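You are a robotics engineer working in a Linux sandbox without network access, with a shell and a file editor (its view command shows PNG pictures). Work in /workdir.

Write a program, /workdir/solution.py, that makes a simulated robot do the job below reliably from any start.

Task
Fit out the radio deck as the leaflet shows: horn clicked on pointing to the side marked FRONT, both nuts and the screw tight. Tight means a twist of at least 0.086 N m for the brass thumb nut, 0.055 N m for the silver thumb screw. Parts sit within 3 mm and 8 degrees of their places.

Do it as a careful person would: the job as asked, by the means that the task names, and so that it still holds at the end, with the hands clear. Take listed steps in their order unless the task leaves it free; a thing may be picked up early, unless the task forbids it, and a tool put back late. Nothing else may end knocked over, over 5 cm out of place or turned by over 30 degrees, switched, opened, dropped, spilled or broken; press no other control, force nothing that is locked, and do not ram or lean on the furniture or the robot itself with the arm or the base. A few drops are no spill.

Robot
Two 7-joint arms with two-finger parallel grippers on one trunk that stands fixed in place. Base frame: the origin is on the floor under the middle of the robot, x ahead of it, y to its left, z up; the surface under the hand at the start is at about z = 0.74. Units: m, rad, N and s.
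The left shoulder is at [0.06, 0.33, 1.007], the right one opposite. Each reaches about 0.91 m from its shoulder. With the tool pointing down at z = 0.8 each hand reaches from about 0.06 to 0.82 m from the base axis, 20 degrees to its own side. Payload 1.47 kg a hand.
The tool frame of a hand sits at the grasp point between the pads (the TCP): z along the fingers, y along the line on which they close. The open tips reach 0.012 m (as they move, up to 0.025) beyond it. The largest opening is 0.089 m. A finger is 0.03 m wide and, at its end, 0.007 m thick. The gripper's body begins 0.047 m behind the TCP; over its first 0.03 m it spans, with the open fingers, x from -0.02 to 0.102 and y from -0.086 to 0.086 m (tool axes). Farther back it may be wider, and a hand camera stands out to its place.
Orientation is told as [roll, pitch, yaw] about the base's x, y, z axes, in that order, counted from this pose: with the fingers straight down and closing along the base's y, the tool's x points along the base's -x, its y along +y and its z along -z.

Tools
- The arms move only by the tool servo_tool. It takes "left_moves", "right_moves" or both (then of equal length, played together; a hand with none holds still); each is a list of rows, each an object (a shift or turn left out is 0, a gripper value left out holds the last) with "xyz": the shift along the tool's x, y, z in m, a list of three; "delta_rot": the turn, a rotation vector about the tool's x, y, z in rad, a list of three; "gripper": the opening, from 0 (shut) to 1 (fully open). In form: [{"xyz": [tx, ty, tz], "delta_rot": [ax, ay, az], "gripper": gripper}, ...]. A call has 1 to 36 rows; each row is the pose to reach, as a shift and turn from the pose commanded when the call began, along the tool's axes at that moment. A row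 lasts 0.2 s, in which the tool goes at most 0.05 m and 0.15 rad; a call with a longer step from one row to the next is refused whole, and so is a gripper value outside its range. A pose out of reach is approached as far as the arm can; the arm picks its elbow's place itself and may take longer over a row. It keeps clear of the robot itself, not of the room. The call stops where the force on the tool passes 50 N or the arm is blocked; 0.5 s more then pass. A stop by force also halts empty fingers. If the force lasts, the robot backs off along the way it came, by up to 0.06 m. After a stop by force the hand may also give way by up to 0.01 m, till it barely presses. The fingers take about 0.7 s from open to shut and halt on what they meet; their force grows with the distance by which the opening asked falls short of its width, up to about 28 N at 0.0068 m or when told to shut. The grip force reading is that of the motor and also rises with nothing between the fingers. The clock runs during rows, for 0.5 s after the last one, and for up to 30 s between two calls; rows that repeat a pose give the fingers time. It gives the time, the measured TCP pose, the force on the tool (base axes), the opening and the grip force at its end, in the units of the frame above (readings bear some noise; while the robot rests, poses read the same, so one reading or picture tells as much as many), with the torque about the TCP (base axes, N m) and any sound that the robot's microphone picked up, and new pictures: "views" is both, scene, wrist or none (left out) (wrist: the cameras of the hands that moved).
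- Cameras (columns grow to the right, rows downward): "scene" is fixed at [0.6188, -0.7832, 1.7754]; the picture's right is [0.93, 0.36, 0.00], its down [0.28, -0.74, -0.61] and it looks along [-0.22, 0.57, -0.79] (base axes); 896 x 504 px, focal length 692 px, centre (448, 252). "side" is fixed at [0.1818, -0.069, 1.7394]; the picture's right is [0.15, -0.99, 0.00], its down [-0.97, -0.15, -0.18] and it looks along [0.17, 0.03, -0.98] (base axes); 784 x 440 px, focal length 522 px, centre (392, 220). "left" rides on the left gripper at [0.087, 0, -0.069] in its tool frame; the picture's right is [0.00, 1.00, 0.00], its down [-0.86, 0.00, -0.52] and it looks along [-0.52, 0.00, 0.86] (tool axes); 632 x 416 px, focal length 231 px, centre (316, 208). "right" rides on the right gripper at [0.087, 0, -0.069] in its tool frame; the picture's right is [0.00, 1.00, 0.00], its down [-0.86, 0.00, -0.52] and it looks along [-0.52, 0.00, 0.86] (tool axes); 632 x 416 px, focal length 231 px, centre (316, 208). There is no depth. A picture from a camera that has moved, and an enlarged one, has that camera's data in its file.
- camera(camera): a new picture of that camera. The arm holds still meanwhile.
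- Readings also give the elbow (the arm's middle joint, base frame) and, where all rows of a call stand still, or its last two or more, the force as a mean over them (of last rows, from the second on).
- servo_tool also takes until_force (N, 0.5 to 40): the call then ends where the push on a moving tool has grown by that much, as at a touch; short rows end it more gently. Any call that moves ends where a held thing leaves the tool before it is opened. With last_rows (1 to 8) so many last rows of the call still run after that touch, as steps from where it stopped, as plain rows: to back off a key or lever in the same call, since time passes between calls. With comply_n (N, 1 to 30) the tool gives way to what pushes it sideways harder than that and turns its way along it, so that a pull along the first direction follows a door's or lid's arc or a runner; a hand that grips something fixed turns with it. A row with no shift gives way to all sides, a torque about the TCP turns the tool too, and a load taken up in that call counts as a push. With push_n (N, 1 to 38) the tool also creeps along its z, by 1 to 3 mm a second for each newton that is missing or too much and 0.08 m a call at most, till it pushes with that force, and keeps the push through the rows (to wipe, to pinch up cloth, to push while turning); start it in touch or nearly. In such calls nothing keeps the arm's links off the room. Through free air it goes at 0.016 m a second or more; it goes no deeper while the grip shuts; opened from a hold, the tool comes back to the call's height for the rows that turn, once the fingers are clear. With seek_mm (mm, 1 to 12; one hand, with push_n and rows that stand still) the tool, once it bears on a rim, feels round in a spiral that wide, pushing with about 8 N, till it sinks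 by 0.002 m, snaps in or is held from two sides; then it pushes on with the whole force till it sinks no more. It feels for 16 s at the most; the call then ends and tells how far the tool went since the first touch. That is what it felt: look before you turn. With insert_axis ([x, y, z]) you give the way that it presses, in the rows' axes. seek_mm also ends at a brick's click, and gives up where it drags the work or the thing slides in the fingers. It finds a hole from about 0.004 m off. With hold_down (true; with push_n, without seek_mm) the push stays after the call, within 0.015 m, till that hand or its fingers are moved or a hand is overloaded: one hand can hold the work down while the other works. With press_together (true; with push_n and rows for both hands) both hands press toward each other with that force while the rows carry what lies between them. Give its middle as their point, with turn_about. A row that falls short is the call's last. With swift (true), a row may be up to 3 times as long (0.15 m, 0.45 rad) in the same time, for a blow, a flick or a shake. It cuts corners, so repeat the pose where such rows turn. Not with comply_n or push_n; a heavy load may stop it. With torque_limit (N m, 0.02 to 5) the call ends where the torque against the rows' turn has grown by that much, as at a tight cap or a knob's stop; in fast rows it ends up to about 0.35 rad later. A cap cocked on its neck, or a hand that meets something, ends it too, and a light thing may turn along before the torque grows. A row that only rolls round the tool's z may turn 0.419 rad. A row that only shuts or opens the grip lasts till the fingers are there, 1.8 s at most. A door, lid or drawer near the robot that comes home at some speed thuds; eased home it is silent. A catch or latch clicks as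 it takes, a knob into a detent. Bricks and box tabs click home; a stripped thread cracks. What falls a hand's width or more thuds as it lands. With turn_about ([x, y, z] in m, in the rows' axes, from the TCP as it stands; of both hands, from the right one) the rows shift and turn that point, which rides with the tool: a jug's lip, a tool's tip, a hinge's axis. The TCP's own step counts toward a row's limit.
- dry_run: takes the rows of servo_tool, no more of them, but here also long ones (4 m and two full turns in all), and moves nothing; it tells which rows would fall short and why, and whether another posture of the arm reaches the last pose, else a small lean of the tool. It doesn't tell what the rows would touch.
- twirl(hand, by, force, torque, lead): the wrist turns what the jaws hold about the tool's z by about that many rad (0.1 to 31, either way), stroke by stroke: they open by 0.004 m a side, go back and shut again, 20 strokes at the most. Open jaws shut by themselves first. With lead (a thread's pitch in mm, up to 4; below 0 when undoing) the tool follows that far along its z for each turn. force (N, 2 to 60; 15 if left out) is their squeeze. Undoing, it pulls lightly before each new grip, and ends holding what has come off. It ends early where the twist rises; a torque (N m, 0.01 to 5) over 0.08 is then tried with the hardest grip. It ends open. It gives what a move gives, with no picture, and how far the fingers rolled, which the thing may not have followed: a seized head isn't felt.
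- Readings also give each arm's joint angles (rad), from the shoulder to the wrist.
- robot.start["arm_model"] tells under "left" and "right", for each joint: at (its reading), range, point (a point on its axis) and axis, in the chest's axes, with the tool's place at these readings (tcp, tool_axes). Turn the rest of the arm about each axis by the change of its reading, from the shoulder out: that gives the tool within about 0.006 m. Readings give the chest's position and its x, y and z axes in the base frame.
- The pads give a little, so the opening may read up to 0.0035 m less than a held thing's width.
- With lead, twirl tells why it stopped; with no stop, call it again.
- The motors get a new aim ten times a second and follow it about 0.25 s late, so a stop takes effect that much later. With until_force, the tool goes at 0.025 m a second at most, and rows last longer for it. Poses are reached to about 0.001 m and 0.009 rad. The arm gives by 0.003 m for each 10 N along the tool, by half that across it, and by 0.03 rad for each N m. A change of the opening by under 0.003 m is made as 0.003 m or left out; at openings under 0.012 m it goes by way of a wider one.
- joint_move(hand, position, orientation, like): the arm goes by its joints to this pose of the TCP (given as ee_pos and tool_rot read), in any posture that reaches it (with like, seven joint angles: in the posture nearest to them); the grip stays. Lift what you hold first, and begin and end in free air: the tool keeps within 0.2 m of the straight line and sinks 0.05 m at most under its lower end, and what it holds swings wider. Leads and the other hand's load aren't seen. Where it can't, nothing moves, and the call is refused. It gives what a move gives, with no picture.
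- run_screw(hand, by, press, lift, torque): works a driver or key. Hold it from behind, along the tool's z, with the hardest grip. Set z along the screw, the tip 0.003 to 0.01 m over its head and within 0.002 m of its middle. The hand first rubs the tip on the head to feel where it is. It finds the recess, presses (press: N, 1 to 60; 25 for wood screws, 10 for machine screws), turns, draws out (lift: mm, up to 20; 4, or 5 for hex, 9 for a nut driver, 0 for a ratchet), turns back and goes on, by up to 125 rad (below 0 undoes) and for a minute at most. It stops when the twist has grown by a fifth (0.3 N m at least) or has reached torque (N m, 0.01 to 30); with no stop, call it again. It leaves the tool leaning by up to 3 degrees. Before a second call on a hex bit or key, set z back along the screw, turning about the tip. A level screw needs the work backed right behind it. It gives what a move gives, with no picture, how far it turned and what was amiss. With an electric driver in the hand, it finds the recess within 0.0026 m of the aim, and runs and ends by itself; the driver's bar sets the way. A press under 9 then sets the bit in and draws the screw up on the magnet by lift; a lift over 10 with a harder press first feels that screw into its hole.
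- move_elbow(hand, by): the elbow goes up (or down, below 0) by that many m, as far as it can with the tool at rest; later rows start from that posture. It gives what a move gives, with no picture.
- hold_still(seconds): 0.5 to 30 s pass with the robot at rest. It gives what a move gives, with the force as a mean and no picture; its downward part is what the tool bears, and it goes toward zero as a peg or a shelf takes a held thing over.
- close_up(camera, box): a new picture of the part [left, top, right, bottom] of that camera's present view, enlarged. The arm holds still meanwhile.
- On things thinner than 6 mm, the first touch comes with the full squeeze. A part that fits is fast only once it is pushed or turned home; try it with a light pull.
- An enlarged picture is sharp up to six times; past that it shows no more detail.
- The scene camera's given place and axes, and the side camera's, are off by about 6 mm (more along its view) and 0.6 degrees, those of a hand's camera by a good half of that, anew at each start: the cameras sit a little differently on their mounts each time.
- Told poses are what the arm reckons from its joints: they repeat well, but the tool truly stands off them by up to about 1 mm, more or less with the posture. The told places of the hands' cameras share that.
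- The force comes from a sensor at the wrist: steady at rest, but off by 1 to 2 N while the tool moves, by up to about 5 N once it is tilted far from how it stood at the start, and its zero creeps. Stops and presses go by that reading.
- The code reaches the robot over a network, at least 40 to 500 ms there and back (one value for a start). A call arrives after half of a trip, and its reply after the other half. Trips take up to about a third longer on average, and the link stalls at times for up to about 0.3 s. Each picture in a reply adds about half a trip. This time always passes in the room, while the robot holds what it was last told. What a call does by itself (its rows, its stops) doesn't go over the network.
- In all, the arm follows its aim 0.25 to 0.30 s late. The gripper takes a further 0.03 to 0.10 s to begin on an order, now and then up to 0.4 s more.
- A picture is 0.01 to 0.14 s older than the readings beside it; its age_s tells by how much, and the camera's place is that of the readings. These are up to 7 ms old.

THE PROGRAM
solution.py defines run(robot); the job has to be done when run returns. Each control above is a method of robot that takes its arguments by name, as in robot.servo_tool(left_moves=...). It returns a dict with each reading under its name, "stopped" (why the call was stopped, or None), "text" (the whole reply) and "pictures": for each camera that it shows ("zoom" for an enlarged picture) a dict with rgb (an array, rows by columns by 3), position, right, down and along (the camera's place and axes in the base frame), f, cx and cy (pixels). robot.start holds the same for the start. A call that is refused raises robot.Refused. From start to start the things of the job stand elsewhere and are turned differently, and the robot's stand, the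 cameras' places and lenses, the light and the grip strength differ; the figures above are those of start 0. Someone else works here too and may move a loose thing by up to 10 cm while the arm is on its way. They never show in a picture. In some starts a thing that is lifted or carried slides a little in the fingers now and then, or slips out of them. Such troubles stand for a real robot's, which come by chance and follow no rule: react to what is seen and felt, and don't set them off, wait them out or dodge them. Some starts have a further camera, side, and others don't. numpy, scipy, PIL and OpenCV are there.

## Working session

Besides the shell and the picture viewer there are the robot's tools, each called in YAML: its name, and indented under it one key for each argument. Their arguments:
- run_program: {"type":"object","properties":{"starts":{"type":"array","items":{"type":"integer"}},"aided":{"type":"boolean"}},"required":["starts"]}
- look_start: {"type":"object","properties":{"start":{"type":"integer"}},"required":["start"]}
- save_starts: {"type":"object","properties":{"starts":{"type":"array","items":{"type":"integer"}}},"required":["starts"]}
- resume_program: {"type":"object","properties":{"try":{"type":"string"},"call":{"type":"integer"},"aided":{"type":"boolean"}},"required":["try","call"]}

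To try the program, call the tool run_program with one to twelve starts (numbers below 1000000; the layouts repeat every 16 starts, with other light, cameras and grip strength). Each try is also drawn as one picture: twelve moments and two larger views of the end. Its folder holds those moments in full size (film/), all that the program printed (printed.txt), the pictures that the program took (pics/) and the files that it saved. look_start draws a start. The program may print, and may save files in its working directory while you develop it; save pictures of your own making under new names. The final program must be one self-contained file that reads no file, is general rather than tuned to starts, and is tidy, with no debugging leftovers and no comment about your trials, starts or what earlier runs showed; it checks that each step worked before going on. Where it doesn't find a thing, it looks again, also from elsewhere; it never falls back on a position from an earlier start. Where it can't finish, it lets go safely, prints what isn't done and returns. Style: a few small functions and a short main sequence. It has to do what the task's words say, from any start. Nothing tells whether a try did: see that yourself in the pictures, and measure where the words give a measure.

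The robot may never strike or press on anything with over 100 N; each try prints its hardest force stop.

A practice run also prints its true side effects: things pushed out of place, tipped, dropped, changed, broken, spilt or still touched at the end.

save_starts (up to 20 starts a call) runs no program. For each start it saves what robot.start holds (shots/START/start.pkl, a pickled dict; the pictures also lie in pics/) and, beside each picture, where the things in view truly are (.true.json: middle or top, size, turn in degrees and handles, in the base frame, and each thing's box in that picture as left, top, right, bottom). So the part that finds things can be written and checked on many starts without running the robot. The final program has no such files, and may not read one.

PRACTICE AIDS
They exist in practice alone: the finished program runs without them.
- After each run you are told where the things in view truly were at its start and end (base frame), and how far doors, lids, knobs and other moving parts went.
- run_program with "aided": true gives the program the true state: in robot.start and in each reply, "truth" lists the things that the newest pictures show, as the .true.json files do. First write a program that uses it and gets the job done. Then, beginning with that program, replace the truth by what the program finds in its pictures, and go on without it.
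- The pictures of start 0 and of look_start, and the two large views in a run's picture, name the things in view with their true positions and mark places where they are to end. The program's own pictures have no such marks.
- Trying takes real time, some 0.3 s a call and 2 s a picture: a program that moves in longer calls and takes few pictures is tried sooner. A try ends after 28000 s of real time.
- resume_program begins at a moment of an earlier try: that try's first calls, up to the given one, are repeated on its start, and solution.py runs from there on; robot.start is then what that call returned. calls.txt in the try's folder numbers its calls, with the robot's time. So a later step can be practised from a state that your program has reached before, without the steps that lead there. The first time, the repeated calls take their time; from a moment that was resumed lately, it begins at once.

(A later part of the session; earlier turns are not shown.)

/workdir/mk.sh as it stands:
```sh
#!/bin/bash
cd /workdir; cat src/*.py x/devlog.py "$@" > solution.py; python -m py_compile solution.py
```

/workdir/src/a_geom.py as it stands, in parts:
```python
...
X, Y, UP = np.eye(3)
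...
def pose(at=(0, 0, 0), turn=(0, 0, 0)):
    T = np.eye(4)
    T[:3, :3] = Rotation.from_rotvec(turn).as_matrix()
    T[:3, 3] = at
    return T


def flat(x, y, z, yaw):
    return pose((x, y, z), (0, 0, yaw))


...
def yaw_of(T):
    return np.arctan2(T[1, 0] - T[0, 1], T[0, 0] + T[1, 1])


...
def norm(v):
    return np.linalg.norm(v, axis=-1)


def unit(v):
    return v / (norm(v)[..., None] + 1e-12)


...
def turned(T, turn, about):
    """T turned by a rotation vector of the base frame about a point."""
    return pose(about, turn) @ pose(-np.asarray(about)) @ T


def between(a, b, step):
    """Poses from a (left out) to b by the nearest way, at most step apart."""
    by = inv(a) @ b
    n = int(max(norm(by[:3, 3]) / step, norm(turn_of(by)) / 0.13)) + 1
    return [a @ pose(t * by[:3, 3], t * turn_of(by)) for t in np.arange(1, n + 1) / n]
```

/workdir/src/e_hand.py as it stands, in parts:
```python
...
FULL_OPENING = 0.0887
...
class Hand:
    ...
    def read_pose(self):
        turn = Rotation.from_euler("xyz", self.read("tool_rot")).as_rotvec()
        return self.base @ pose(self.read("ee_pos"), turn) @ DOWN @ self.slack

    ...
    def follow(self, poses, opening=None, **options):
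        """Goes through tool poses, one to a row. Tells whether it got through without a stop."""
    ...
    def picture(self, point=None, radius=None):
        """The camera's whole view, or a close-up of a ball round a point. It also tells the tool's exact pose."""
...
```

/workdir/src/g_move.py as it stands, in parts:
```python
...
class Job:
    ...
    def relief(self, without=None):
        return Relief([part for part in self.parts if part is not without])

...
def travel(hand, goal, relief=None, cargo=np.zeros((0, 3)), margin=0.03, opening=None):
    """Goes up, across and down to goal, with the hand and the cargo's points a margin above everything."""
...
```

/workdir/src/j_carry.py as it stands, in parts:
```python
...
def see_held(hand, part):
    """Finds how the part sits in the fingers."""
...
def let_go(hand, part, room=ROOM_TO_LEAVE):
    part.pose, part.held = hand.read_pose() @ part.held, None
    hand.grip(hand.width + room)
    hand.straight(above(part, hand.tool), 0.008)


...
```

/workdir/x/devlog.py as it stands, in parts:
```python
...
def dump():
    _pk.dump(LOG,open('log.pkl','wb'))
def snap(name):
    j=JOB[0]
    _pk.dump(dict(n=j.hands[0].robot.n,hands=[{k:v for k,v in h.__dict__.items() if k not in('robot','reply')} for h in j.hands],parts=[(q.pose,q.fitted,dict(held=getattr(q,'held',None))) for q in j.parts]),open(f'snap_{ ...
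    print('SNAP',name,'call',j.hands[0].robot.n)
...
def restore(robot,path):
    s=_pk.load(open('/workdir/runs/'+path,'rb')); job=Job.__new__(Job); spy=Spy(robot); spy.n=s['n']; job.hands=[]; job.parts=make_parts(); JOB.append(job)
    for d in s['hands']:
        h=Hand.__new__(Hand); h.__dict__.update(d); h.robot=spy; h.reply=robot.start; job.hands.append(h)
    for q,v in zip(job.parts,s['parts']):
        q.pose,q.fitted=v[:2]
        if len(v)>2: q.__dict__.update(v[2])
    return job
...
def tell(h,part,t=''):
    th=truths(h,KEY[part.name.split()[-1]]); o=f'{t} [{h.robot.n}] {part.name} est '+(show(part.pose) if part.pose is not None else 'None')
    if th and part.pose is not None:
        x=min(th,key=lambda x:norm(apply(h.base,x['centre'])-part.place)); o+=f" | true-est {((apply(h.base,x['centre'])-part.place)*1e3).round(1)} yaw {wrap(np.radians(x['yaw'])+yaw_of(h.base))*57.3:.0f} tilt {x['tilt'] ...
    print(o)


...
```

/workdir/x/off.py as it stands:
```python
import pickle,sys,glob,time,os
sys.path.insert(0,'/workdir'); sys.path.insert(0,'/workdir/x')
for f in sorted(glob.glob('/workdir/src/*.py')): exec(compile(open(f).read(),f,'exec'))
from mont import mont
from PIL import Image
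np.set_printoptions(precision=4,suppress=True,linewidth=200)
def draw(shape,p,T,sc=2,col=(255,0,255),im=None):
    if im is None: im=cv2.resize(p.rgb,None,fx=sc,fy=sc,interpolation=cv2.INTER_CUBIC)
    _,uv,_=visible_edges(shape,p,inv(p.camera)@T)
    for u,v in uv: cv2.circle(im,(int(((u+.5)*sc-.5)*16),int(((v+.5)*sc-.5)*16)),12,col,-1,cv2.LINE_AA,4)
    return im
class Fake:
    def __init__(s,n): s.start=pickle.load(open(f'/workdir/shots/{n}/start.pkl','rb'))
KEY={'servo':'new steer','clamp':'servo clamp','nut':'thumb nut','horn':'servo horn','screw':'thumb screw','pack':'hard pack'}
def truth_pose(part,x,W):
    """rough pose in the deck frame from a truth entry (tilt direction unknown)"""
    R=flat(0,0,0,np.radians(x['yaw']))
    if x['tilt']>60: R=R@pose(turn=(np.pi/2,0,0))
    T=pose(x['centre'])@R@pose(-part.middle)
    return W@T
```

```bash
cd /workdir; cat src/j_carry.py src/k_fit.py x/devlog.py x/e6.py x/m.py
```

```text
# ---------------------------------------------------------------- taking, carrying and lining up

def backed(T, by):
    return T @ pose((0, 0, -by))


def above(part, tool):
    """The tool pose drawn back from a grasp until the finger tips are well clear of the part."""
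    return backed(tool, tip_reach(0.02) - apply(inv(tool) @ part.pose, part.shape.points)[:, 2].min() + 0.016)


def approach(job, part):
    """Brings a hand over the part, looking again until it lies where the plan has it."""
    for _ in range(6):
        if part.pose is None:
            search(job, [part])
        if part.pose is None:
            raise Trouble("it is nowhere to be seen")
        hand, grasp, goal, seated = plan(job.hands, job.relief(without=part), part)
        planned, relief = part.pose, job.relief()
        bring_out(job, hand, relief)
        travel(hand, above(part, planned @ part.grasps[grasp]), relief, opening=part.widths[grasp] + ROOM_TO_TAKE)
        recognise(job, part, hand, part.place)
        if part.pose is not None and np.less(part.offset(part.pose, planned), (0.004, 0.1)).all():
            part.pose = part.like(part.pose, planned)
            return hand, grasp, goal, seated
    raise Trouble("it does not stay where it was seen")


def take(job, hand, part, grasp):
    """Goes down round the part, shuts the fingers and lifts it."""
    tool = part.pose @ part.grasps[grasp]
    start = above(part, tool)
    hand.follow([start] * 2)
    if not hand.straight(tool, 0.004, until_force=6):
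        hand.straight(start)
        raise Trouble("the fingers met something on the way down")
    hand.grip(0)
    if not -0.004 < hand.width - part.widths[grasp] < 0.003:
        hand.grip(part.widths[grasp] + ROOM_TO_TAKE)
        hand.straight(start)
        raise Trouble(f"the fingers shut to {hand.width / MM:.1f} mm")
    part.held = inv(part.grasps[grasp])
    hand.straight(raised(hand.tool, 0.025), 0.006)


def see_held(hand, part):
    """Finds how the part sits in the fingers."""
    picture = hand.picture(apply(hand.tool @ part.held, part.middle), part.radius + 0.005)
    guess = hand.tool @ part.held
    T, found = fit_pose(part.shape, picture, guess, (0.002, 0.0004, 0.001, 0.01, 0.08, 0.02), (4, 2), hand.tool[:3, :3])
    if found.mean() < 0.5:
        raise Trouble("it is not in the fingers as it should be")
    part.pose = part.like(T, guess)
    part.held = inv(hand.tool) @ part.pose


def see_deck(job, hand, point):
    """Anchors the hand afresh to the deck round a point."""
    picture = job.screen(hand.picture(point, 0.05), DECK)
    deck, found = fit_pose(DECK, picture, np.eye(4), (0.002, 0.002, 0.0005, 0.001, 0.001, 0.01), (4, 2))
    if found.mean() > 0.55:
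        hand.anchor(deck)


def carry(job, hand, part, goal):
    travel(hand, goal @ inv(part.held), job.relief(without=part), apply(part.held, part.shape.points[::5]), 0.012)


def line_up(job, hand, part, goal, tries):
    """Brings the held part to a pose over the deck, by eye."""
    for attempt in range(tries):
        see_held(hand, part)
        see_deck(job, hand, goal[:3, 3])
        now = hand.tool @ part.held
        by = inv(now) @ part.like(goal, now)
        off = norm(apply(by, part.shape.points) - part.shape.points).max()
        if off < 0.6 * MM:
            return
        gain = 1 if off > 2 * MM else 0.6
        hand.straight(now @ pose(gain * by[:3, 3], gain * turn_of(by)) @ inv(part.held), 0.005)


def let_go(hand, part, room=ROOM_TO_LEAVE):
    part.pose, part.held = hand.read_pose() @ part.held, None
    hand.grip(hand.width + room)
    hand.straight(above(part, hand.tool), 0.008)


def set_down(job, hand, part, goal):
    carry(job, hand, part, raised(goal, 0.008))
    see_held(hand, part)
    hand.straight(raised(part.like(goal, part.pose), -0.002) @ inv(part.held), 0.002, until_force=3)
    let_go(hand, part, ROOM_TO_TAKE)


def fetch(job, part):
    """Gets the part into a grasp that suits its seat, setting it down on the way if need be."""
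    for _ in range(4):
        hand, grasp, goal, seated = approach(job, part)
        take(job, hand, part, grasp)
        see_held(hand, part)
        if seated:
            return hand, goal
        set_down(job, hand, part, goal)
    raise Trouble("no grasp was found that suits its seat")


def insert(job, hand, part, seat, depth):
    """Lowers the held part to depth. Where it catches, the hand gives way sideways, feels round, and looks again."""
    def height():
        return (hand.read_pose() @ part.held)[2, 3]
    ready = raised(seat, part.entry + 1 * MM - seat[2, 3])
    carry(job, hand, part, raised(ready, 0.007))
    for _ in range(4):
        line_up(job, hand, part, raised(ready, 0.007), 1)
        line_up(job, hand, part, ready, 4)
        hand.straight(raised(hand.tool, seat[2, 3] - height() - 1.5 * MM), 0.002, until_force=3)
        for feel in ({"comply_n": 1}, {"seek_mm": 2}):
            if height() > depth:
                hand.follow([hand.tool] * 10, push_n=5, insert_axis=(-hand.tool[2, :3]).tolist(), **feel)
        see_held(hand, part)
        if height() < depth:
            return
        hand.straight(raised(hand.tool, ready[2, 3] + 0.007 - height()), 0.003)
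    raise Trouble("it does not go in")


def inspect(job, hand, part, level, aside, upward):
    """Measures the pose of a part in its seat, where it is expected at a level, give or take aside and upward."""
    guess = part.like(part.seat, part.pose)
    guess[2, 3] = level
    see_deck(job, hand, guess[:3, 3])
    picture = job.screen(hand.picture(apply(guess, part.middle), part.radius + 0.005), part)
    T, found = fit_pose(part.shape, picture, guess, (aside, aside, upward, 5 * upward, 5 * upward, 0.1), (4, 2))
    if found.mean() < 0.55:
        raise Trouble("it is not seen in its seat")
    part.pose = T


# ---------------------------------------------------------------- the steps of the leaflet

def tighten(job, part, tips, sweep, twist):
    """Turns a nut or the screw home, in strokes of sweep with the finger tips at a height, until twist is felt."""
    width, relief = part.widths[0], job.relief()
    stands = [flat(*part.seat[:2, 3], tips + tip_reach(width), yaw) @ DOWN for yaw in (YAWS if sweep > 1 else (0, np.pi))]
    hand, stand = min(((hand, T) for hand in job.hands for T in stands),
                      key=lambda pair: 0.5 * pair[0].parked + pair[0].strain(pair[1]) + 0.2 * abs(pair[0].roll(pair[1])))
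    bring_out(job, hand, relief)
    travel(hand, raised(stand, 0.02), relief, margin=0.006, opening=width + 0.005)
    see_deck(job, hand, part.place)
    if not hand.straight(stand, 0.003, until_force=5):
        raise Trouble("the fingers do not get round it")
    felt = 0
    for _ in range(int(70 / sweep)):
        hand.twist(-sweep / 2 - yaw_of(inv(stand) @ hand.tool), width + 0.005)
        felt = 0 if hand.twist(sweep, 0, torque_limit=twist) else felt + 1
        if felt == 2 or hand.width < width - 0.003:
            break
    hand.twist(-yaw_of(inv(stand) @ hand.tool), width + 0.005)
    hand.straight(raised(stand, 0.02))
    return hand

import pickle as _pk, sys as _sys, time as _time
np.set_printoptions(precision=4,suppress=True,linewidth=200)
LOG=[]
_pi=Picture.__init__
def _pinit(self,data,frame=np.eye(4)): _pi(self,data,frame); self.data=data
Picture.__init__=_pinit
_hp=Hand.picture
def _hpic(self,point=None,radius=None,tag=None):
    p=_hp(self,point,radius)
    d=dict(p.data); d['rgb']=cv2.imencode('.png',p.rgb)[1]
    d.update(tag=tag or _sys._getframe(1).f_code.co_name,hand=self.side,grip_width=self.width,joints=self.read('joint angles'),fix=self.fix.copy(),mount=self.mount.copy(),base=self.base.copy(),tool=self.tool.copy(),truth=getattr(self.robot,'truth',None),call=self.robot.n,fits=[],
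             parts=[(q.name,q.pose,q.fitted) for q in JOB[0].parts] if JOB else None)
    p.ix=len(LOG); LOG.append(d); return p
Hand.picture=_hpic
JOB=[]
_ji=Job.__init__
def _jinit(self,robot):
    _ji(self,robot if isinstance(robot,Spy) else Spy(robot)); JOB.append(self)
Job.__init__=_jinit
def shape_name(shape):
    for q in JOB[0].parts:
        if q.shape is shape: return q.name
    return 'deck' if shape is DECK else 'finger' if shape is FINGER else '?'
_fe=fit_edges
def fit_edges(views,seen_at,spread,slides,**kw):
    x,share=_fe(views,seen_at,spread,slides,**kw)
    for (shape,p),T in zip(views,seen_at(x)):
        if hasattr(p,'ix'): LOG[p.ix]['fits'].append((shape_name(shape),T,share.mean()))
    return x,share
class Spy:
    def __init__(s,r): s._r=r; s.start=r.start; s.Refused=r.Refused; s.truth=r.start.get('truth'); s.n=0; s.t=0
    def __getattr__(s,k):
        f=getattr(s._r,k)
        def g(**kw):
            r=f(**kw); s.n+=1; s.t=r.get('time',s.t)
            if 'truth' in r: s.truth=r['truth']
            if r.get('sound') or (r.get('stopped') and 'as much as was asked' not in r['stopped'] and 'it sank' not in r['stopped'] and k!='twirl'): print(f'   [{s.n} t{s.t}] {k} stopped={r.get("stopped")} sound={r.get("sound")}')
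            return r
        return g
def dump():
    _pk.dump(LOG,open('log.pkl','wb'))
def snap(name):
    j=JOB[0]
    _pk.dump(dict(n=j.hands[0].robot.n,hands=[{k:v for k,v in h.__dict__.items() if k not in('robot','reply')} for h in j.hands],parts=[(q.pose,q.fitted,dict(held=getattr(q,'held',None))) for q in j.parts]),open(f'snap_{name}.pkl','wb'))
    print('SNAP',name,'call',j.hands[0].robot.n)
def state(h,t=''):
    print(t,f'[{h.robot.n}] t',h.reply['time'],'p',(h.tool[:3,3]*1e3).round(1),'F',h.read('force'),'T',h.read('ft_torque'),'w',h.width,h.read('grip_force'),'q',h.read('joint angles').round(2),'roll',round(h.present_roll(),2),h.reply['stopped'] or '')
def truths(h,key):
    th=h.robot.truth; th=th if isinstance(th,list) else th['things']
    return [t for t in th if key in t['name']]
KEY={'servo':'new steer','clamp':'servo clamp','nut':'thumb nut','horn':'servo horn','screw':'thumb screw','pack':'hard pack'}
def restore(robot,path):
    s=_pk.load(open('/workdir/runs/'+path,'rb')); job=Job.__new__(Job); spy=Spy(robot); spy.n=s['n']; job.hands=[]; job.parts=make_parts(); JOB.append(job)
    for d in s['hands']:
        h=Hand.__new__(Hand); h.__dict__.update(d); h.robot=spy; h.reply=robot.start; job.hands.append(h)
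    for q,v in zip(job.parts,s['parts']):
        q.pose,q.fitted=v[:2]
        if len(v)>2: q.__dict__.update(v[2])
    return job
def show(T): return f"{(T[:3,3]*1e3).round(2)} r{np.degrees(turn_of(T)).round(1)}"
def tell(h,part,t=''):
    th=truths(h,KEY[part.name.split()[-1]]); o=f'{t} [{h.robot.n}] {part.name} est '+(show(part.pose) if part.pose is not None else 'None')
    if th and part.pose is not None:
        x=min(th,key=lambda x:norm(apply(h.base,x['centre'])-part.place)); o+=f" | true-est {((apply(h.base,x['centre'])-part.place)*1e3).round(1)} yaw {wrap(np.radians(x['yaw'])+yaw_of(h.base))*57.3:.0f} tilt {x['tilt']}"
    print(o)


def short(h): return ' | '.join(l for l in h.reply['text'].split('\n') if not l.startswith(('left','right','chest','time'))).replace("the force on the tool changed by as much as was asked; the commanded pose now lies on the row's line, as far along as the tool got",'touch').replace('; the commanded pose is now the measured one','')
def brief(h,t=''):
    q=[q for q in JOB[0].parts if q.held is not None]; T=h.read_pose()
    print(t,f'[{h.robot.n}] t',h.reply['time'],('part' if q else 'tool'),((T@q[0].held if q else T)[:3,3]*1e3).round(1),'F',h.read('force'),'T',h.read('ft_torque'),'w',h.width,short(h)[:200])
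_fo=Hand.follow
def _follow(self,poses,opening=None,**o):
    r=_fo(self,poses,opening,**o)
    if o and VERBOSE and ('torque_limit' not in o or not r or abs(self.read('ft_torque')[2])>.07): brief(self,'    '+','.join(k for k in o if k!='insert_axis'))
    return r
Hand.follow=_follow
_ca=Hand.call
def _call(self,control,**a):
    r=_ca(self,control,**a)
    if control!='move_elbow' and VERBOSE: brief(self,'    '+control)
    return r
Hand.call=_call
VERBOSE=1
def run(robot):
    job=restore(robot,'014_start0/snap_in_second.pkl'); hand=job.hands[1]; part=job.parts[3]
    try:
        let_go(hand,part); t0=_time.time()
        hand=tighten(job,part,.0537,.72,.115); print('real',_time.time()-t0)
        inspect(job,hand,part,.050,.0003,.003); tell(hand,part,'inspect')
        servo=job.parts[0]; inspect(job,hand,servo,.0157,.001,.0001); tell(hand,servo,'servo')
        for p in job.parts[4:6]: p.seat[:2,3]=apply(servo.pose,(-.01,0,.044))[:2]
        snap('nuts'); part=job.parts[4]
        hand,goal=fetch(job,part); print(part.name,hand.side,'held',show(part.held))
        insert(job,hand,part,goal,.0585); tell(hand,part,'in'); snap('in_horn')
        for f in (6,10,15,20,26):
            hand.follow([hand.tool]*8,push_n=f,insert_axis=(-hand.tool[2,:3]).tolist()); print(hand.reply.keys() if f==6 else '')
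        see_held(hand,part); tell(hand,part,'pushed'); let_go(hand,part); inspect(job,hand,part,.0553,.0003,.003); tell(hand,part,'inspect'); snap('horn')
    finally: dump()
"""m.py runs(comma) selection(tags or indices, comma) cols width [nofit]"""
exec(open('/workdir/x/off.py').read())
SH={p.name:p.shape for p in make_parts()}; SH['deck']=DECK; SH['finger']=FINGER
def load(run):
    L=pickle.load(open((glob.glob(f'/workdir/runs/{run}/log.pkl')+glob.glob(f'/workdir/runs/{run}*/log.pkl'))[0],'rb')); P=[]
    for i,d in enumerate(L):
        d['rgb']=cv2.imdecode(d['rgb'],1); p=Picture(d,d['base']); p.camera=p.told@d['fix']; p.d=d; p.tag=d['tag']; p.ix=i
        p.screens=[(FINGER,d['tool']@T,.8*MM) for T in finger_poses(d['grip_width'])]; P.append(p)
    return P
if __name__=='__main__' and sys.argv[0].endswith('m.py'):
    ims=[];lab=[]
    for run in sys.argv[1].split(','):
        P=load(run); sel=sys.argv[2].split(',')
        if sel==['list']: print(' '.join(f"{p.ix}:{p.tag}" for p in P)); sys.exit()
        for a in list(sel):
            if '-' in a: lo,hi=a.split('-'); sel+=[str(k) for k in range(int(lo),int(hi)+1)]
        for p in P:
            if p.tag in sel or str(p.ix) in sel:
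                im=cv2.resize(p.rgb,None,fx=2,fy=2,interpolation=cv2.INTER_CUBIC); best={}
                for n,T,s in p.d['fits']:
                    if n not in best or s>=best[n][1]-.02: best[n]=(T,s)
                if len(sys.argv)<=5:
                    for n,(T,s) in best.items():
                        if n in SH and n!='finger': draw(SH[n],p,p.camera@T,im=im,col=(255,0,255) if n!='deck' else (0,255,255))
                ims.append(Image.fromarray(im)); lab.append(f"{run} {p.ix} {p.tag} c{p.d['call']} "+' '.join(f'{n}:{s:.2f}' for n,(T,s) in best.items()))
    mont(ims,'/workdir/v/a.png',int(sys.argv[3]),int(sys.argv[4]),labels=lab)
```

```bash
cd /workdir; python x/m.py 018 list; tail -40 runs/018_start0/printed.txt | cut -c1-260; ls runs/018_start0 runs/018_start0/film; tail -30 runs/018_start0/calls.txt | cut -c1-200
```

```text
0:see_deck 1:see_deck 2:inspect 3:see_deck 4:inspect 5:recognise 6:see_held 7:see_held 8:see_deck 9:see_held 10:see_deck 11:see_held 12:see_deck 13:see_held 14:see_held 15:see_deck 16:see_held 17:see_deck 18:see_held 19:see_deck 20:see_held 21:see_deck 22:see_held 23:see_deck 24:see_held 25:see_held 26:see_deck 27:inspect
   [352 t709.4] servo_tool stopped=stopped in row 5 (right hand): the torque grew by the amount asked; the commanded pose is now the measured one sound=None
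    torque_limit [352] t 709.4 tool [-83.7  -0.4  78.4] F [-0.5  0.3 -0.3] T [-0.03  0.09 -0.13] w 0.0145 stopped in row 5 (right hand): the torque grew by the amount asked
   [354 t712.4] servo_tool stopped=stopped in row 3 (right hand): the torque grew by the amount asked; the commanded pose is now the measured one sound=None
    torque_limit [354] t 712.4 tool [-83.4  -0.2  78.8] F [0.  1.2 0.2] T [-0.04  0.06 -0.1 ] w 0.0145 stopped in row 3 (right hand): the torque grew by the amount asked
real 510.9260172843933
inspect [358] second nut est [-83.04   0.09  49.11] r[-0.1  0.  75.1] | true-est [-0.9  0.9  0.2] yaw -178 tilt 0
servo [360] servo est [-48.08   0.13  15.7 ] r[0.  0.  0.6] | true-est [-1.   0.5 -0.1] yaw -0 tilt 0
SNAP nuts call 360
    until_force [366] t 726.9 tool [-134.3   65.3   26. ] F [0.5 0.4 0.2] T [-0.06  0.08 -0.04] w 0.0235 
horn right held [ 0.07  0.   25.97] r[126.9 127.2   0.5]
    until_force [380] t 738.6 part [-59.3   1.2  58.6] F [0.6 0.4 0.5] T [-0.04  0.09 -0.04] w 0.014 stopped in row 4 (right hand): touch
    push_n,comply_n [381] t 741.2 part [-59.4   1.4  58.6] F [0.3 1.  4.6] T [-0.08  0.1  -0.04] w 0.014 
    push_n,seek_mm [382] t 755.6 part [-59.1   0.9  58.6] F [0.7 1.  0.2] T [-0.07  0.07 -0.04] w 0.014 the right tool went since the first touch: [-0.0007, -0.0004, 0.0001] | stopped in row 10 (right hand): it sank and bears again, or is held from two sides
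    until_force [400] t 765.6 part [-59.1   0.8  58.6] F [0.7 0.2 0.6] T [-0.01  0.08 -0.04] w 0.014 stopped in row 5 (right hand): touch
    push_n,comply_n [401] t 768.2 part [-59.3   1.3  58.5] F [0.3 0.8 4.8] T [-0.06  0.11 -0.04] w 0.014 
    push_n,seek_mm [402] t 785.0 part [-58.8   0.7  58.5] F [2.6 2.9 2.5] T [ 0.01 -0.02 -0.04] w 0.014 the right tool went since the first touch: [-0.0006, -0.0005, 0.0]
in [403] horn est [-57.93  -0.3   58.67] r[ 0.1 -0.2 -0.7] | true-est [-0.9  0.7 -0.6] yaw -0 tilt 1
SNAP in_horn call 403
    push_n [404] t 787.4 part [-58.9   0.8  58.4] F [0.4 0.8 7.2] T [-0.09  0.04 -0.05] w 0.014 
dict_keys(['stopped', 'text', 'time', 'left_ee_pos', 'left_tool_rot', 'left_force', 'left_mean force', 'left_ft_torque', 'left_grip_width', 'left_grip_force', 'left_joint angles', 'left_elbow', 'right_ee_pos', 'right_tool_rot', 'right_force', 'right_mean force
    push_n [405] t 789.7 part [-58.8   0.9  58.4] F [-1.  -0.4 10.9] T [-0.16  0.08 -0.07] w 0.014 

    push_n [406] t 791.9 part [-58.9   1.   58.3] F [-1.5 -1.2 15.4] T [-0.23  0.09 -0.07] w 0.014 

    push_n [407] t 794.1 part [-59.    1.2  58.2] F [-3.8 -2.9 21.1] T [-0.34  0.13 -0.08] w 0.014 

    push_n [408] t 796.4 part [-59.3   1.6  58.2] F [-5.5 -4.4 26.1] T [-0.41  0.17 -0.1 ] w 0.014 

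pushed [409] horn est [-58.34   0.65  58.52] r[ 0.3 -0.4  0.2] | true-est [-0.7  0.7 -0.4] yaw 1 tilt 1
Traceback (most recent call last):
  File "solution.py", line 1372, in run
    see_held(hand,part); tell(hand,part,'pushed'); let_go(hand,part); inspect(job,hand,part,.0553,.0003,.003); tell(hand,part,'inspect'); snap('horn')
                                                                      ~~~~~~~^^^^^^^^^^^^^^^^^^^^^^^^^^^^^^^^
  File "solution.py", line 1248, in inspect
    raise Trouble("it is not seen in its seat")
<run_path>.Trouble: it is not seen in its seat
runs/018_start0:
calls.txt
film
film.png
log.pkl
pics
printed.txt
snap_in_horn.pkl
snap_nuts.pkl
solution.py

runs/018_start0/film:
00_505s.png
01_532s.png
02_561s.png
03_561s.png
04_591s.png
05_623s.png
06_656s.png
07_691s.png
08_728s.png
09_728s.png
10_768s.png
11_801s.png
384 757.2 s servo_tool
385 757.3 s close_up
386 757.5 s close_up
387 758.5 s servo_tool
388 758.6 s close_up
389 758.9 s close_up
390 760.1 s servo_tool
391 760.2 s close_up
392 760.4 s close_up
393 761.4 s servo_tool
394 761.5 s close_up
395 761.7 s close_up
396 762.7 s servo_tool
397 762.8 s close_up
398 763.0 s close_up
399 764.0 s servo_tool
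400 765.6 s servo_tool
401 768.2 s servo_tool
402 785.0 s servo_tool
403 785.1 s close_up
404 787.4 s servo_tool
405 789.7 s servo_tool
406 791.9 s servo_tool
407 794.1 s servo_tool
408 796.4 s servo_tool
409 796.4 s close_up
410 799.2 s servo_tool
411 800.4 s servo_tool
412 800.5 s close_up
413 800.8 s close_up
```

View /workdir/start0/pics/000_side.png

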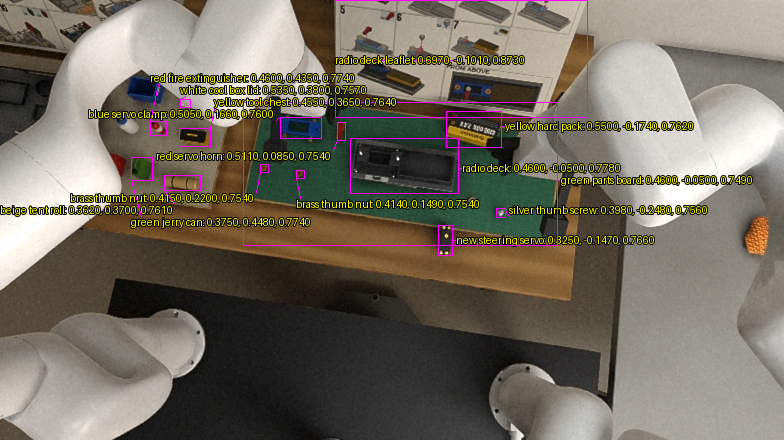

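```bash
cd /workdir; python x/m.py 018 4,5,13,23,24,25,26,27 2 800
```

```text
(no output)
```

View /workdir/v/a.png

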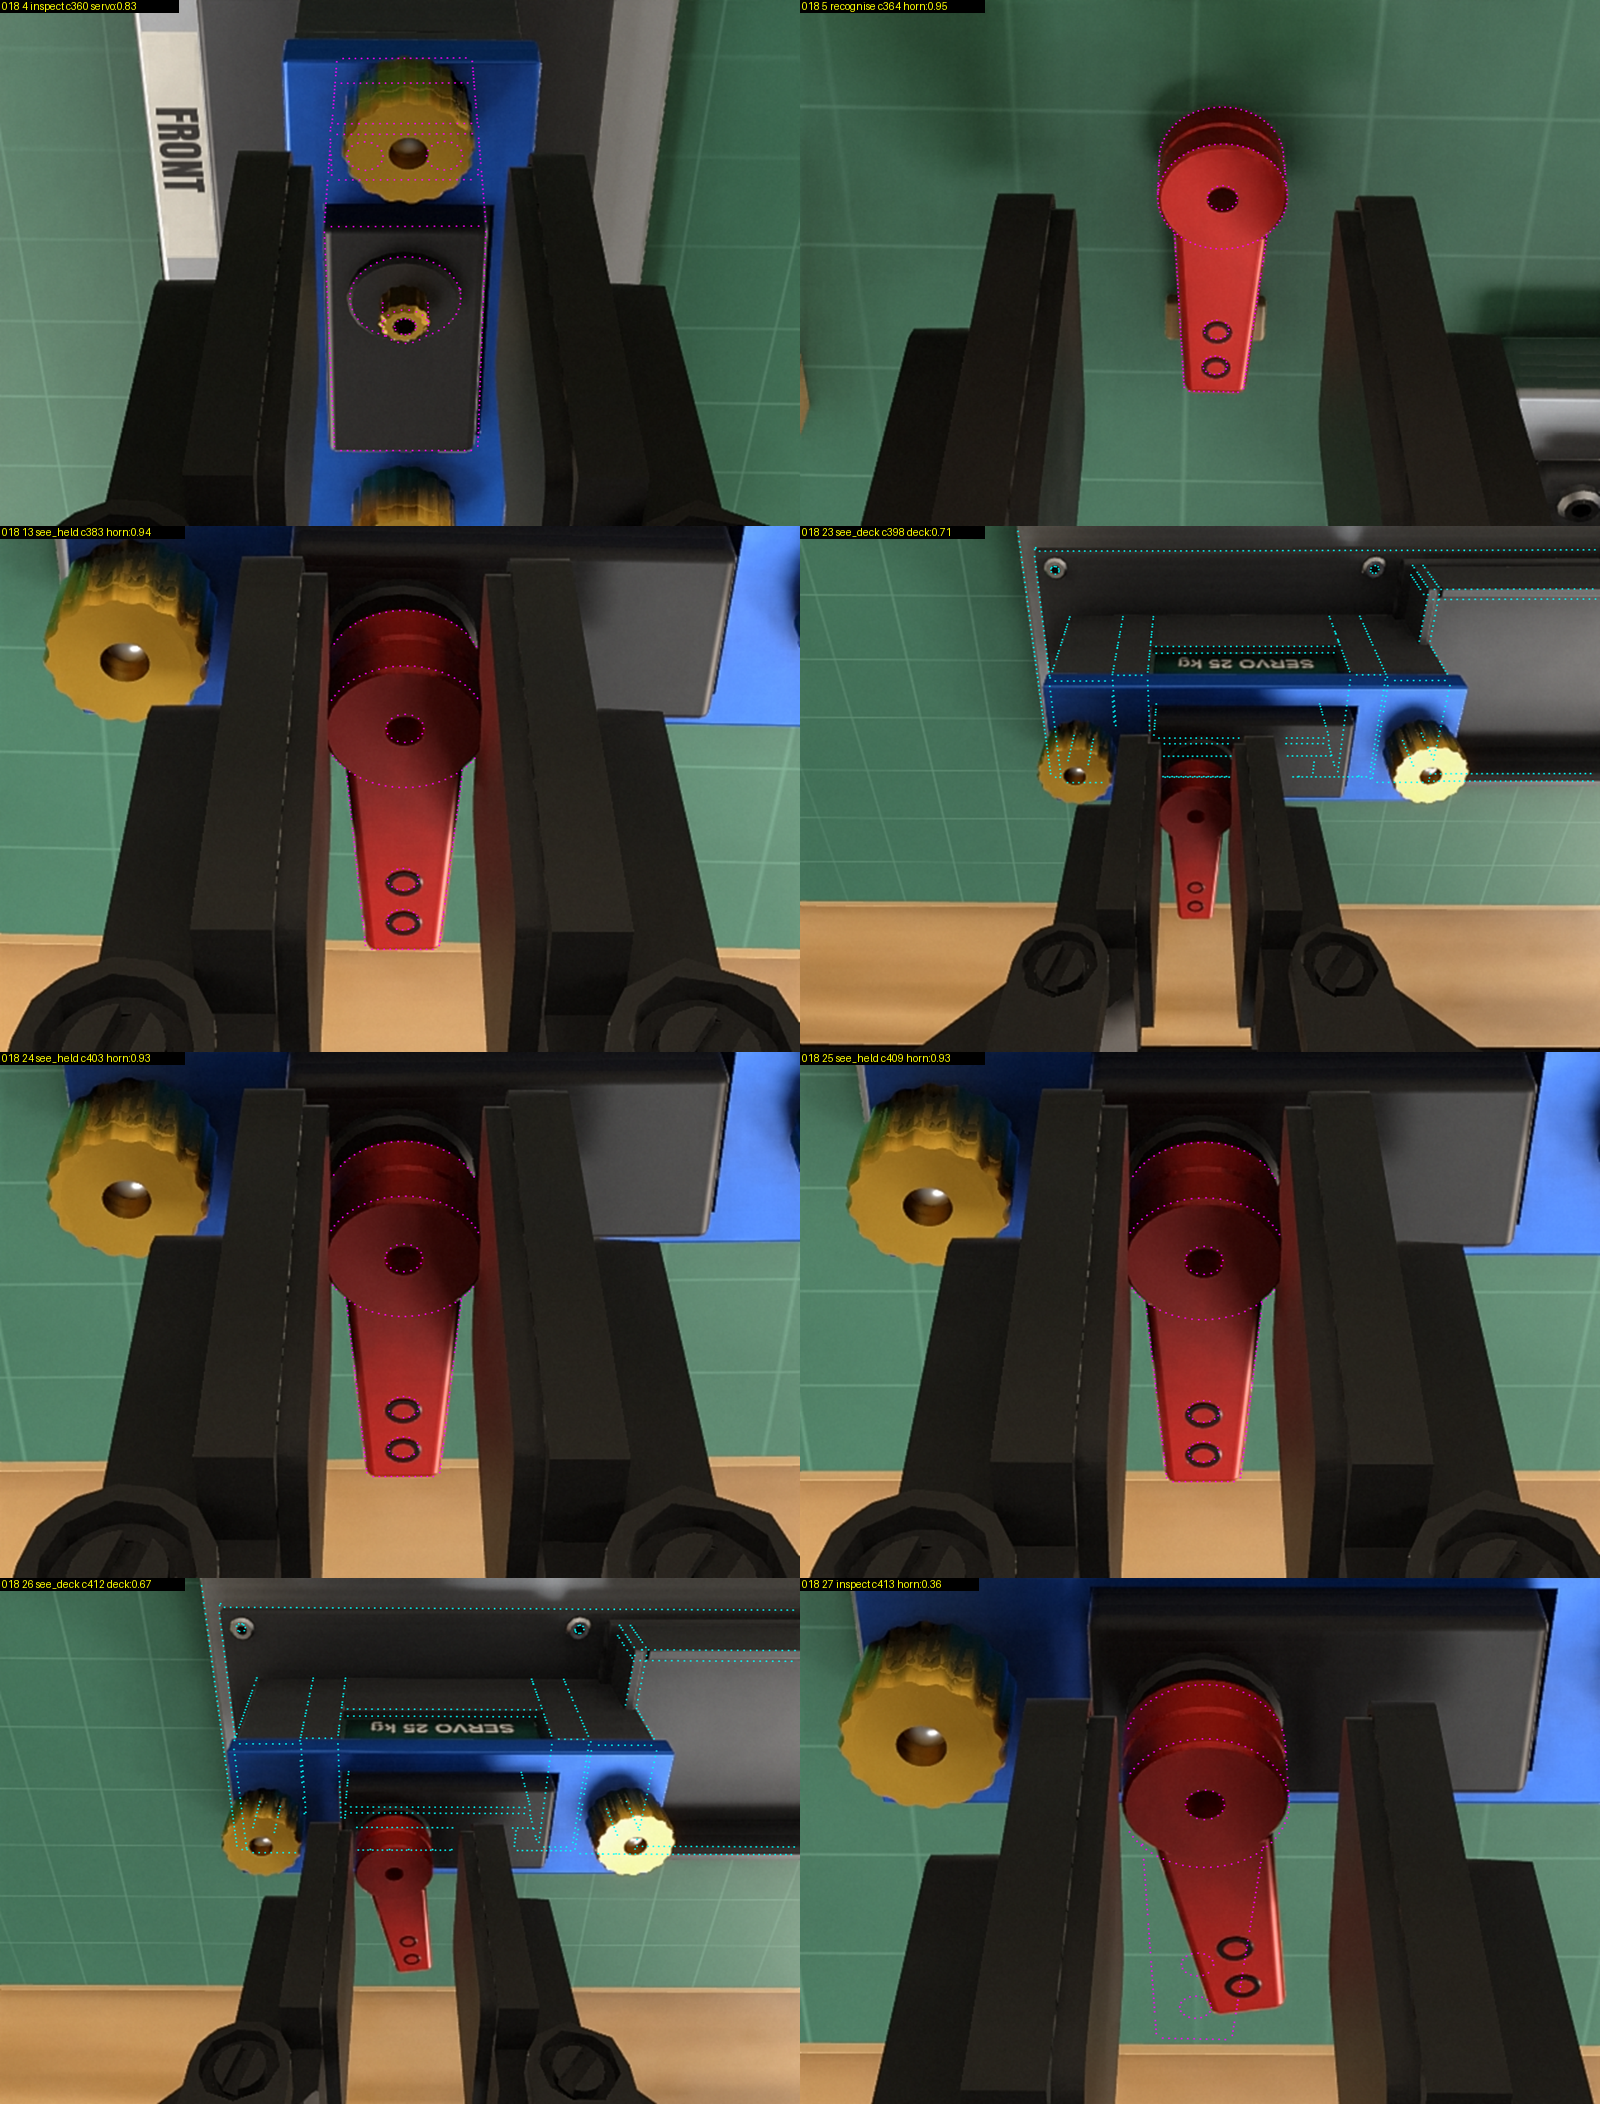

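```bash
cd /workdir; cat > x/e7.py <<'EOF'
def side_view(job,point,tag='side'):
    h=job.hands[0]; h.parked=False
    for yaw in (-0.9,):
        d=np.array([np.cos(yaw+1.57)*np.cos(.75),np.sin(yaw+1.57)*np.cos(.75),-np.sin(.75)])
        at=point-0.085*np.array([d[0],d[1],0])/norm(d[:2])+np.array([0,0,-0.01])
        T=pose(at); z=d; x=unit(np.cross(np.cross(z,-UP),z)); T[:3,:3]=np.c_[x,np.cross(z,x),z]
        T=T@flat(0,0,0,np.pi)
        travel(h,T,job.relief(),margin=0.01,opening=FULL_OPENING)
        h.picture(point,0.025,tag=tag)
def run(robot):
    job=restore(robot,'018_start0/snap_in_horn.pkl'); hand=job.hands[1]; part=job.parts[4]
    try:
        ax=lambda:(-hand.tool[2,:3]).tolist()
        def yaw(): return np.degrees(yaw_of(hand.read_pose()@part.held))
        for a in [0,-2,-2,-2,-2,-2,2,2,2,2,2,2,2,2,2,2,-5,-5]:
            T=turned(hand.tool,np.radians(a)*UP,(hand.tool@part.held)[:3,3])
            hand.follow(between(hand.tool,T,.01)+[T]*3,push_n=12,insert_axis=ax()); print('   yaw',round(yaw(),1))
            if (hand.read_pose()@part.held)[2,3]<.0572: break
        see_held(hand,part); tell(hand,part,'wiggled')
        for f in (20,30,38):
            hand.follow([hand.tool]*8,push_n=f,insert_axis=ax())
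        print(hand.reply['text'])
        see_held(hand,part); tell(hand,part,'pushed'); let_go(hand,part); hand.picture(part.place,.03); tell(hand,part,'let go'); snap('horn')
    finally: dump()
EOF
./mk.sh x/e7.py
```

```text
(no output)
```

resume_program:
  try: "018_start0"
  call: 403
  aided: true

```text
start 0: the program ran to its end; ended at 822 s after 26 calls; force stops 0; side effects: sd servo is still touched; sd horn is still touched; picture: runs/019_start0/film.png
truly, at the start (base frame, m): new steering servo middle [0.325, -0.147, 0.766], turned -177.0 degrees; blue servo clamp middle [0.505, 0.166, 0.76], turned -90.0 degrees; yellow hard pack middle [0.55, -0.174, 0.762], turned 82.0 degrees; brass thumb nut middle [0.415, 0.22, 0.754], turned -90.0 degrees; brass thumb nut middle [0.414, 0.149, 0.754], turned 91.0 degrees; red servo horn middle [0.511, 0.085, 0.754], turned -90.0 degrees; silver thumb screw middle [0.398, -0.248, 0.756], turned 48.0 degrees; radio deck middle [0.46, -0.05, 0.778], turned -90.0 degrees; green parts board middle [0.46, -0.05, 0.749], turned -90.0 degrees; yellow tool chest middle [0.455, 0.365, 0.764], turned -90.0 degrees; radio deck leaflet middle [0.697, -0.101, 0.873], turned -90.0 degrees; beige tent roll middle [0.362, 0.37, 0.761], turned -90.0 degrees; white cool box lid middle [0.535, 0.38, 0.757], turned -90.0 degrees; red fire extinguisher middle [0.46, 0.435, 0.774], turned -90.0 degrees; green jerry can middle [0.375, 0.448, 0.774], turned -90.0 degrees
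truly, at the end (base frame, m): new steering servo middle [0.46, 0.0, 0.788], turned -90.0 degrees; blue servo clamp middle [0.46, -0.001, 0.797], turned -90.0 degrees; yellow hard pack middle [0.551, -0.173, 0.762], turned 82.0 degrees; brass thumb nut middle [0.46, -0.035, 0.804], turned -108.0 degrees; brass thumb nut middle [0.459, 0.035, 0.804], turned 92.0 degrees; red servo horn middle [0.45, 0.006, 0.811], turned -72.0 degrees; silver thumb screw middle [0.398, -0.247, 0.756], turned 48.0 degrees; radio deck middle [0.46, -0.048, 0.778], turned -89.0 degrees; green parts board middle [0.461, -0.049, 0.749], turned -90.0 degrees; radio deck leaflet middle [0.697, -0.101, 0.873], turned -90.0 degrees; red jerry can middle [0.375, 0.5, 0.774], turned -90.0 degrees; green jerry can middle [0.375, 0.448, 0.774], turned -90.0 degrees; white gas bottle middle [0.46, 0.498, 0.772], turned -90.0 degrees; red fire extinguisher middle [0.46, 0.435, 0.774], turned -90.0 degrees; beige tent roll middle [0.362, 0.37, 0.761], turned -90.0 degrees; yellow tool chest middle [0.455, 0.365, 0.764], turned -90.0 degrees
[413] t 799.5 part [-59.    1.   58.4] F [-0.9  0.  11.8] T [-0.19  0.06 -0.08] w 0.014 
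   yaw -1.8
    push_n [414] t 800.9 part [-59.    1.   58.4] F [-0.6 -0.4 11.8] T [-0.17  0.04 -0.06] w 0.014 
   yaw 0.3
    push_n [415] t 802.4 part [-59.2   0.9  58.4] F [-0.4 -0.5 11.5] T [-0.18  0.07 -0.07] w 0.014 
   yaw 2.3
    push_n [416] t 803.8 part [-59.2   1.   58.4] F [-0.8 -0.3 11.7] T [-0.16  0.04 -0.07] w 0.014 
   yaw 4.3
    push_n [417] t 805.2 part [-59.2   1.1  58.4] F [-1.1  0.4 11.5] T [-0.24  0.04 -0.08] w 0.014 
   yaw 6.2
    push_n [418] t 806.6 part [-59.3   1.1  58.4] F [-1.1  0.1 11.8] T [-0.18  0.06 -0.08] w 0.014 
   yaw 8.1
    push_n [419] t 808.0 part [-59.3   1.   58.4] F [-0.8 -0.1 11.8] T [-0.17  0.09 -0.08] w 0.014 
   yaw 10.0
    push_n [420] t 809.5 part [-59.4   1.8  58.4] F [-0.6  0.  11.6] T [-0.14  0.05 -0.05] w 0.014 
   yaw 5.6
    push_n [421] t 810.9 part [-59.3   2.2  58.4] F [ 0.3  0.2 12.7] T [-0.17 -0.01 -0.03] w 0.014 
   yaw 0.4
wiggled [422] horn est [-58.4    0.97  58.26] r[ 0.6 -0.   0.3] | true-est [-0.6  0.4 -0.1] yaw 1 tilt 1
    push_n [423] t 813.3 part [-59.3   2.3  58.3] F [-3.2 -2.7 21.7] T [-0.35  0.1  -0.07] w 0.014 
    push_n [424] t 815.5 part [-59.4   2.4  58.2] F [-6.8 -5.6 31.2] T [-0.51  0.2  -0.09] w 0.014 
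    push_n [425] t 817.7 part [-59.7   3.   58.3] F [-9.5 -7.6 37.8] T [-0.64  0.24 -0.11] w 0.014 
time: 817.7
left_ee_pos: [0.3276, 0.5009, 1.0268]
left_tool_rot: [-0.002, 0.003, -3.077]
left_force: [-0.2, 0.5, 0.0]
left_mean force: [-0.26, 0.53, -0.01]
left_ft_torque: [-0.06, -0.06, -0.01]
left_grip_width: 0.0227
left_grip_force: 0.1
left_joint angles: [-0.291, -0.569, -0.218, 2.375, -0.12, 1.323, -0.382]
left_elbow: [-0.0529, 0.308, 1.2811]
right_ee_pos: [0.4602, 0.0097, 0.8343]
right_tool_rot: [0.012, 0.019, -3.138]
right_force: [-9.5, -7.6, 37.8]
right_mean force: [-9.34, -7.6, 37.14]
right_ft_torque: [-0.64, 0.24, -0.11]
right_grip_width: 0.014
right_grip_force: 28.2
right_joint angles: [0.578, 0.351, 0.14, 1.998, -0.096, 0.792, 0.775]
right_elbow: [0.181, -0.2419, 1.2641]
right joints allow a turn about the tool's z of: [2.967, -4.363]
chest position: [-0.0007, -0.0001, 1.0072]
chest axes: [[1.0, 0.0, 0.0008], [0.0, 1.0, 0.0002], [-0.0008, -0.0002, 1.0]]
pushed [426] horn est [-58.65   2.04  58.29] r[ 0.7 -0.4  0.2] | true-est [-1.4  0.4 -1.1] yaw 1 tilt 1
let go [429] horn est [-59.65   3.01  58.32] r[ 0.7 -0.5  0.3] | true-est [ 3.6 -0.6 -1.1] yaw 18 tilt 6
SNAP horn call 429
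```

```bash
cd /workdir; python x/m.py 019 0,1,2 2 800 nofit; head -30 runs/019_start0/printed.txt | cut -c1-200; ls runs/019_start0/film
```

```text
    push_n [404] t 786.6 part [-58.7   0.8  58.6] F [-1.6 -1.1 12.5] T [-0.17  0.1  -0.07] w 0.014 
   yaw 0.3
    push_n [405] t 788.1 part [-58.7   1.2  58.6] F [-0.4  0.  11.6] T [-0.12  0.03 -0.04] w 0.014 
   yaw -1.5
    push_n [406] t 789.5 part [-59.    1.7  58.4] F [ 0.2  0.5 11.6] T [-0.15  0.05 -0.05] w 0.014 
   yaw -3.8
    push_n [407] t 790.9 part [-59.    1.8  58.4] F [ 1.3  1.  11.1] T [-0.13  0.02 -0.02] w 0.014 
   yaw -5.8
    push_n [408] t 792.3 part [-59.    1.9  58.4] F [ 1.1  0.6 10.9] T [-0.11  0.01 -0.01] w 0.014 
   yaw -7.7
    push_n [409] t 793.7 part [-59.    1.9  58.4] F [ 1.1  0.7 11.1] T [-0.16  0.01 -0.02] w 0.014 
   yaw -9.8
    push_n [410] t 795.2 part [-59.1   1.5  58.4] F [-0.9 -0.2 11.9] T [-0.19  0.07 -0.05] w 0.014 
   yaw -7.6
    push_n [411] t 796.6 part [-59.2   1.3  58.4] F [-0.9 -0.3 11.8] T [-0.14  0.08 -0.05] w 0.014 
   yaw -5.8
    push_n [412] t 798.0 part [-59.    1.2  58.4] F [-1.3 -0.1 12. ] T [-0.16  0.05 -0.06] w 0.014 
   yaw -3.9
    push_n [413] t 799.5 part [-59.    1.   58.4] F [-0.9  0.  11.8] T [-0.19  0.06 -0.08] w 0.014 
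   yaw -1.8
    push_n [414] t 800.9 part [-59.    1.   58.4] F [-0.6 -0.4 11.8] T [-0.17  0.04 -0.06] w 0.014 
   yaw 0.3
    push_n [415] t 802.4 part [-59.2   0.9  58.4] F [-0.4 -0.5 11.5] T [-0.18  0.07 -0.07] w 0.014 
   yaw 2.3
    push_n [416] t 803.8 part [-59.2   1.   58.4] F [-0.8 -0.3 11.7] T [-0.16  0.04 -0.07] w 0.014 
   yaw 4.3
    push_n [417] t 805.2 part [-59.2   1.1  58.4] F [-1.1  0.4 11.5] T [-0.24  0.04 -0.08] w 0.014 
   yaw 6.2
    push_n [418] t 806.6 part [-59.3   1.1  58.4] F [-1.1  0.1 11.8] T [-0.18  0.06 -0.08] w 0.014 
   yaw 8.1
00_505s.png
01_532s.png
02_561s.png
03_591s.png
04_623s.png
05_656s.png
06_656s.png
07_691s.png
08_728s.png
09_768s.png
10_809s.png
11_822s.png
```

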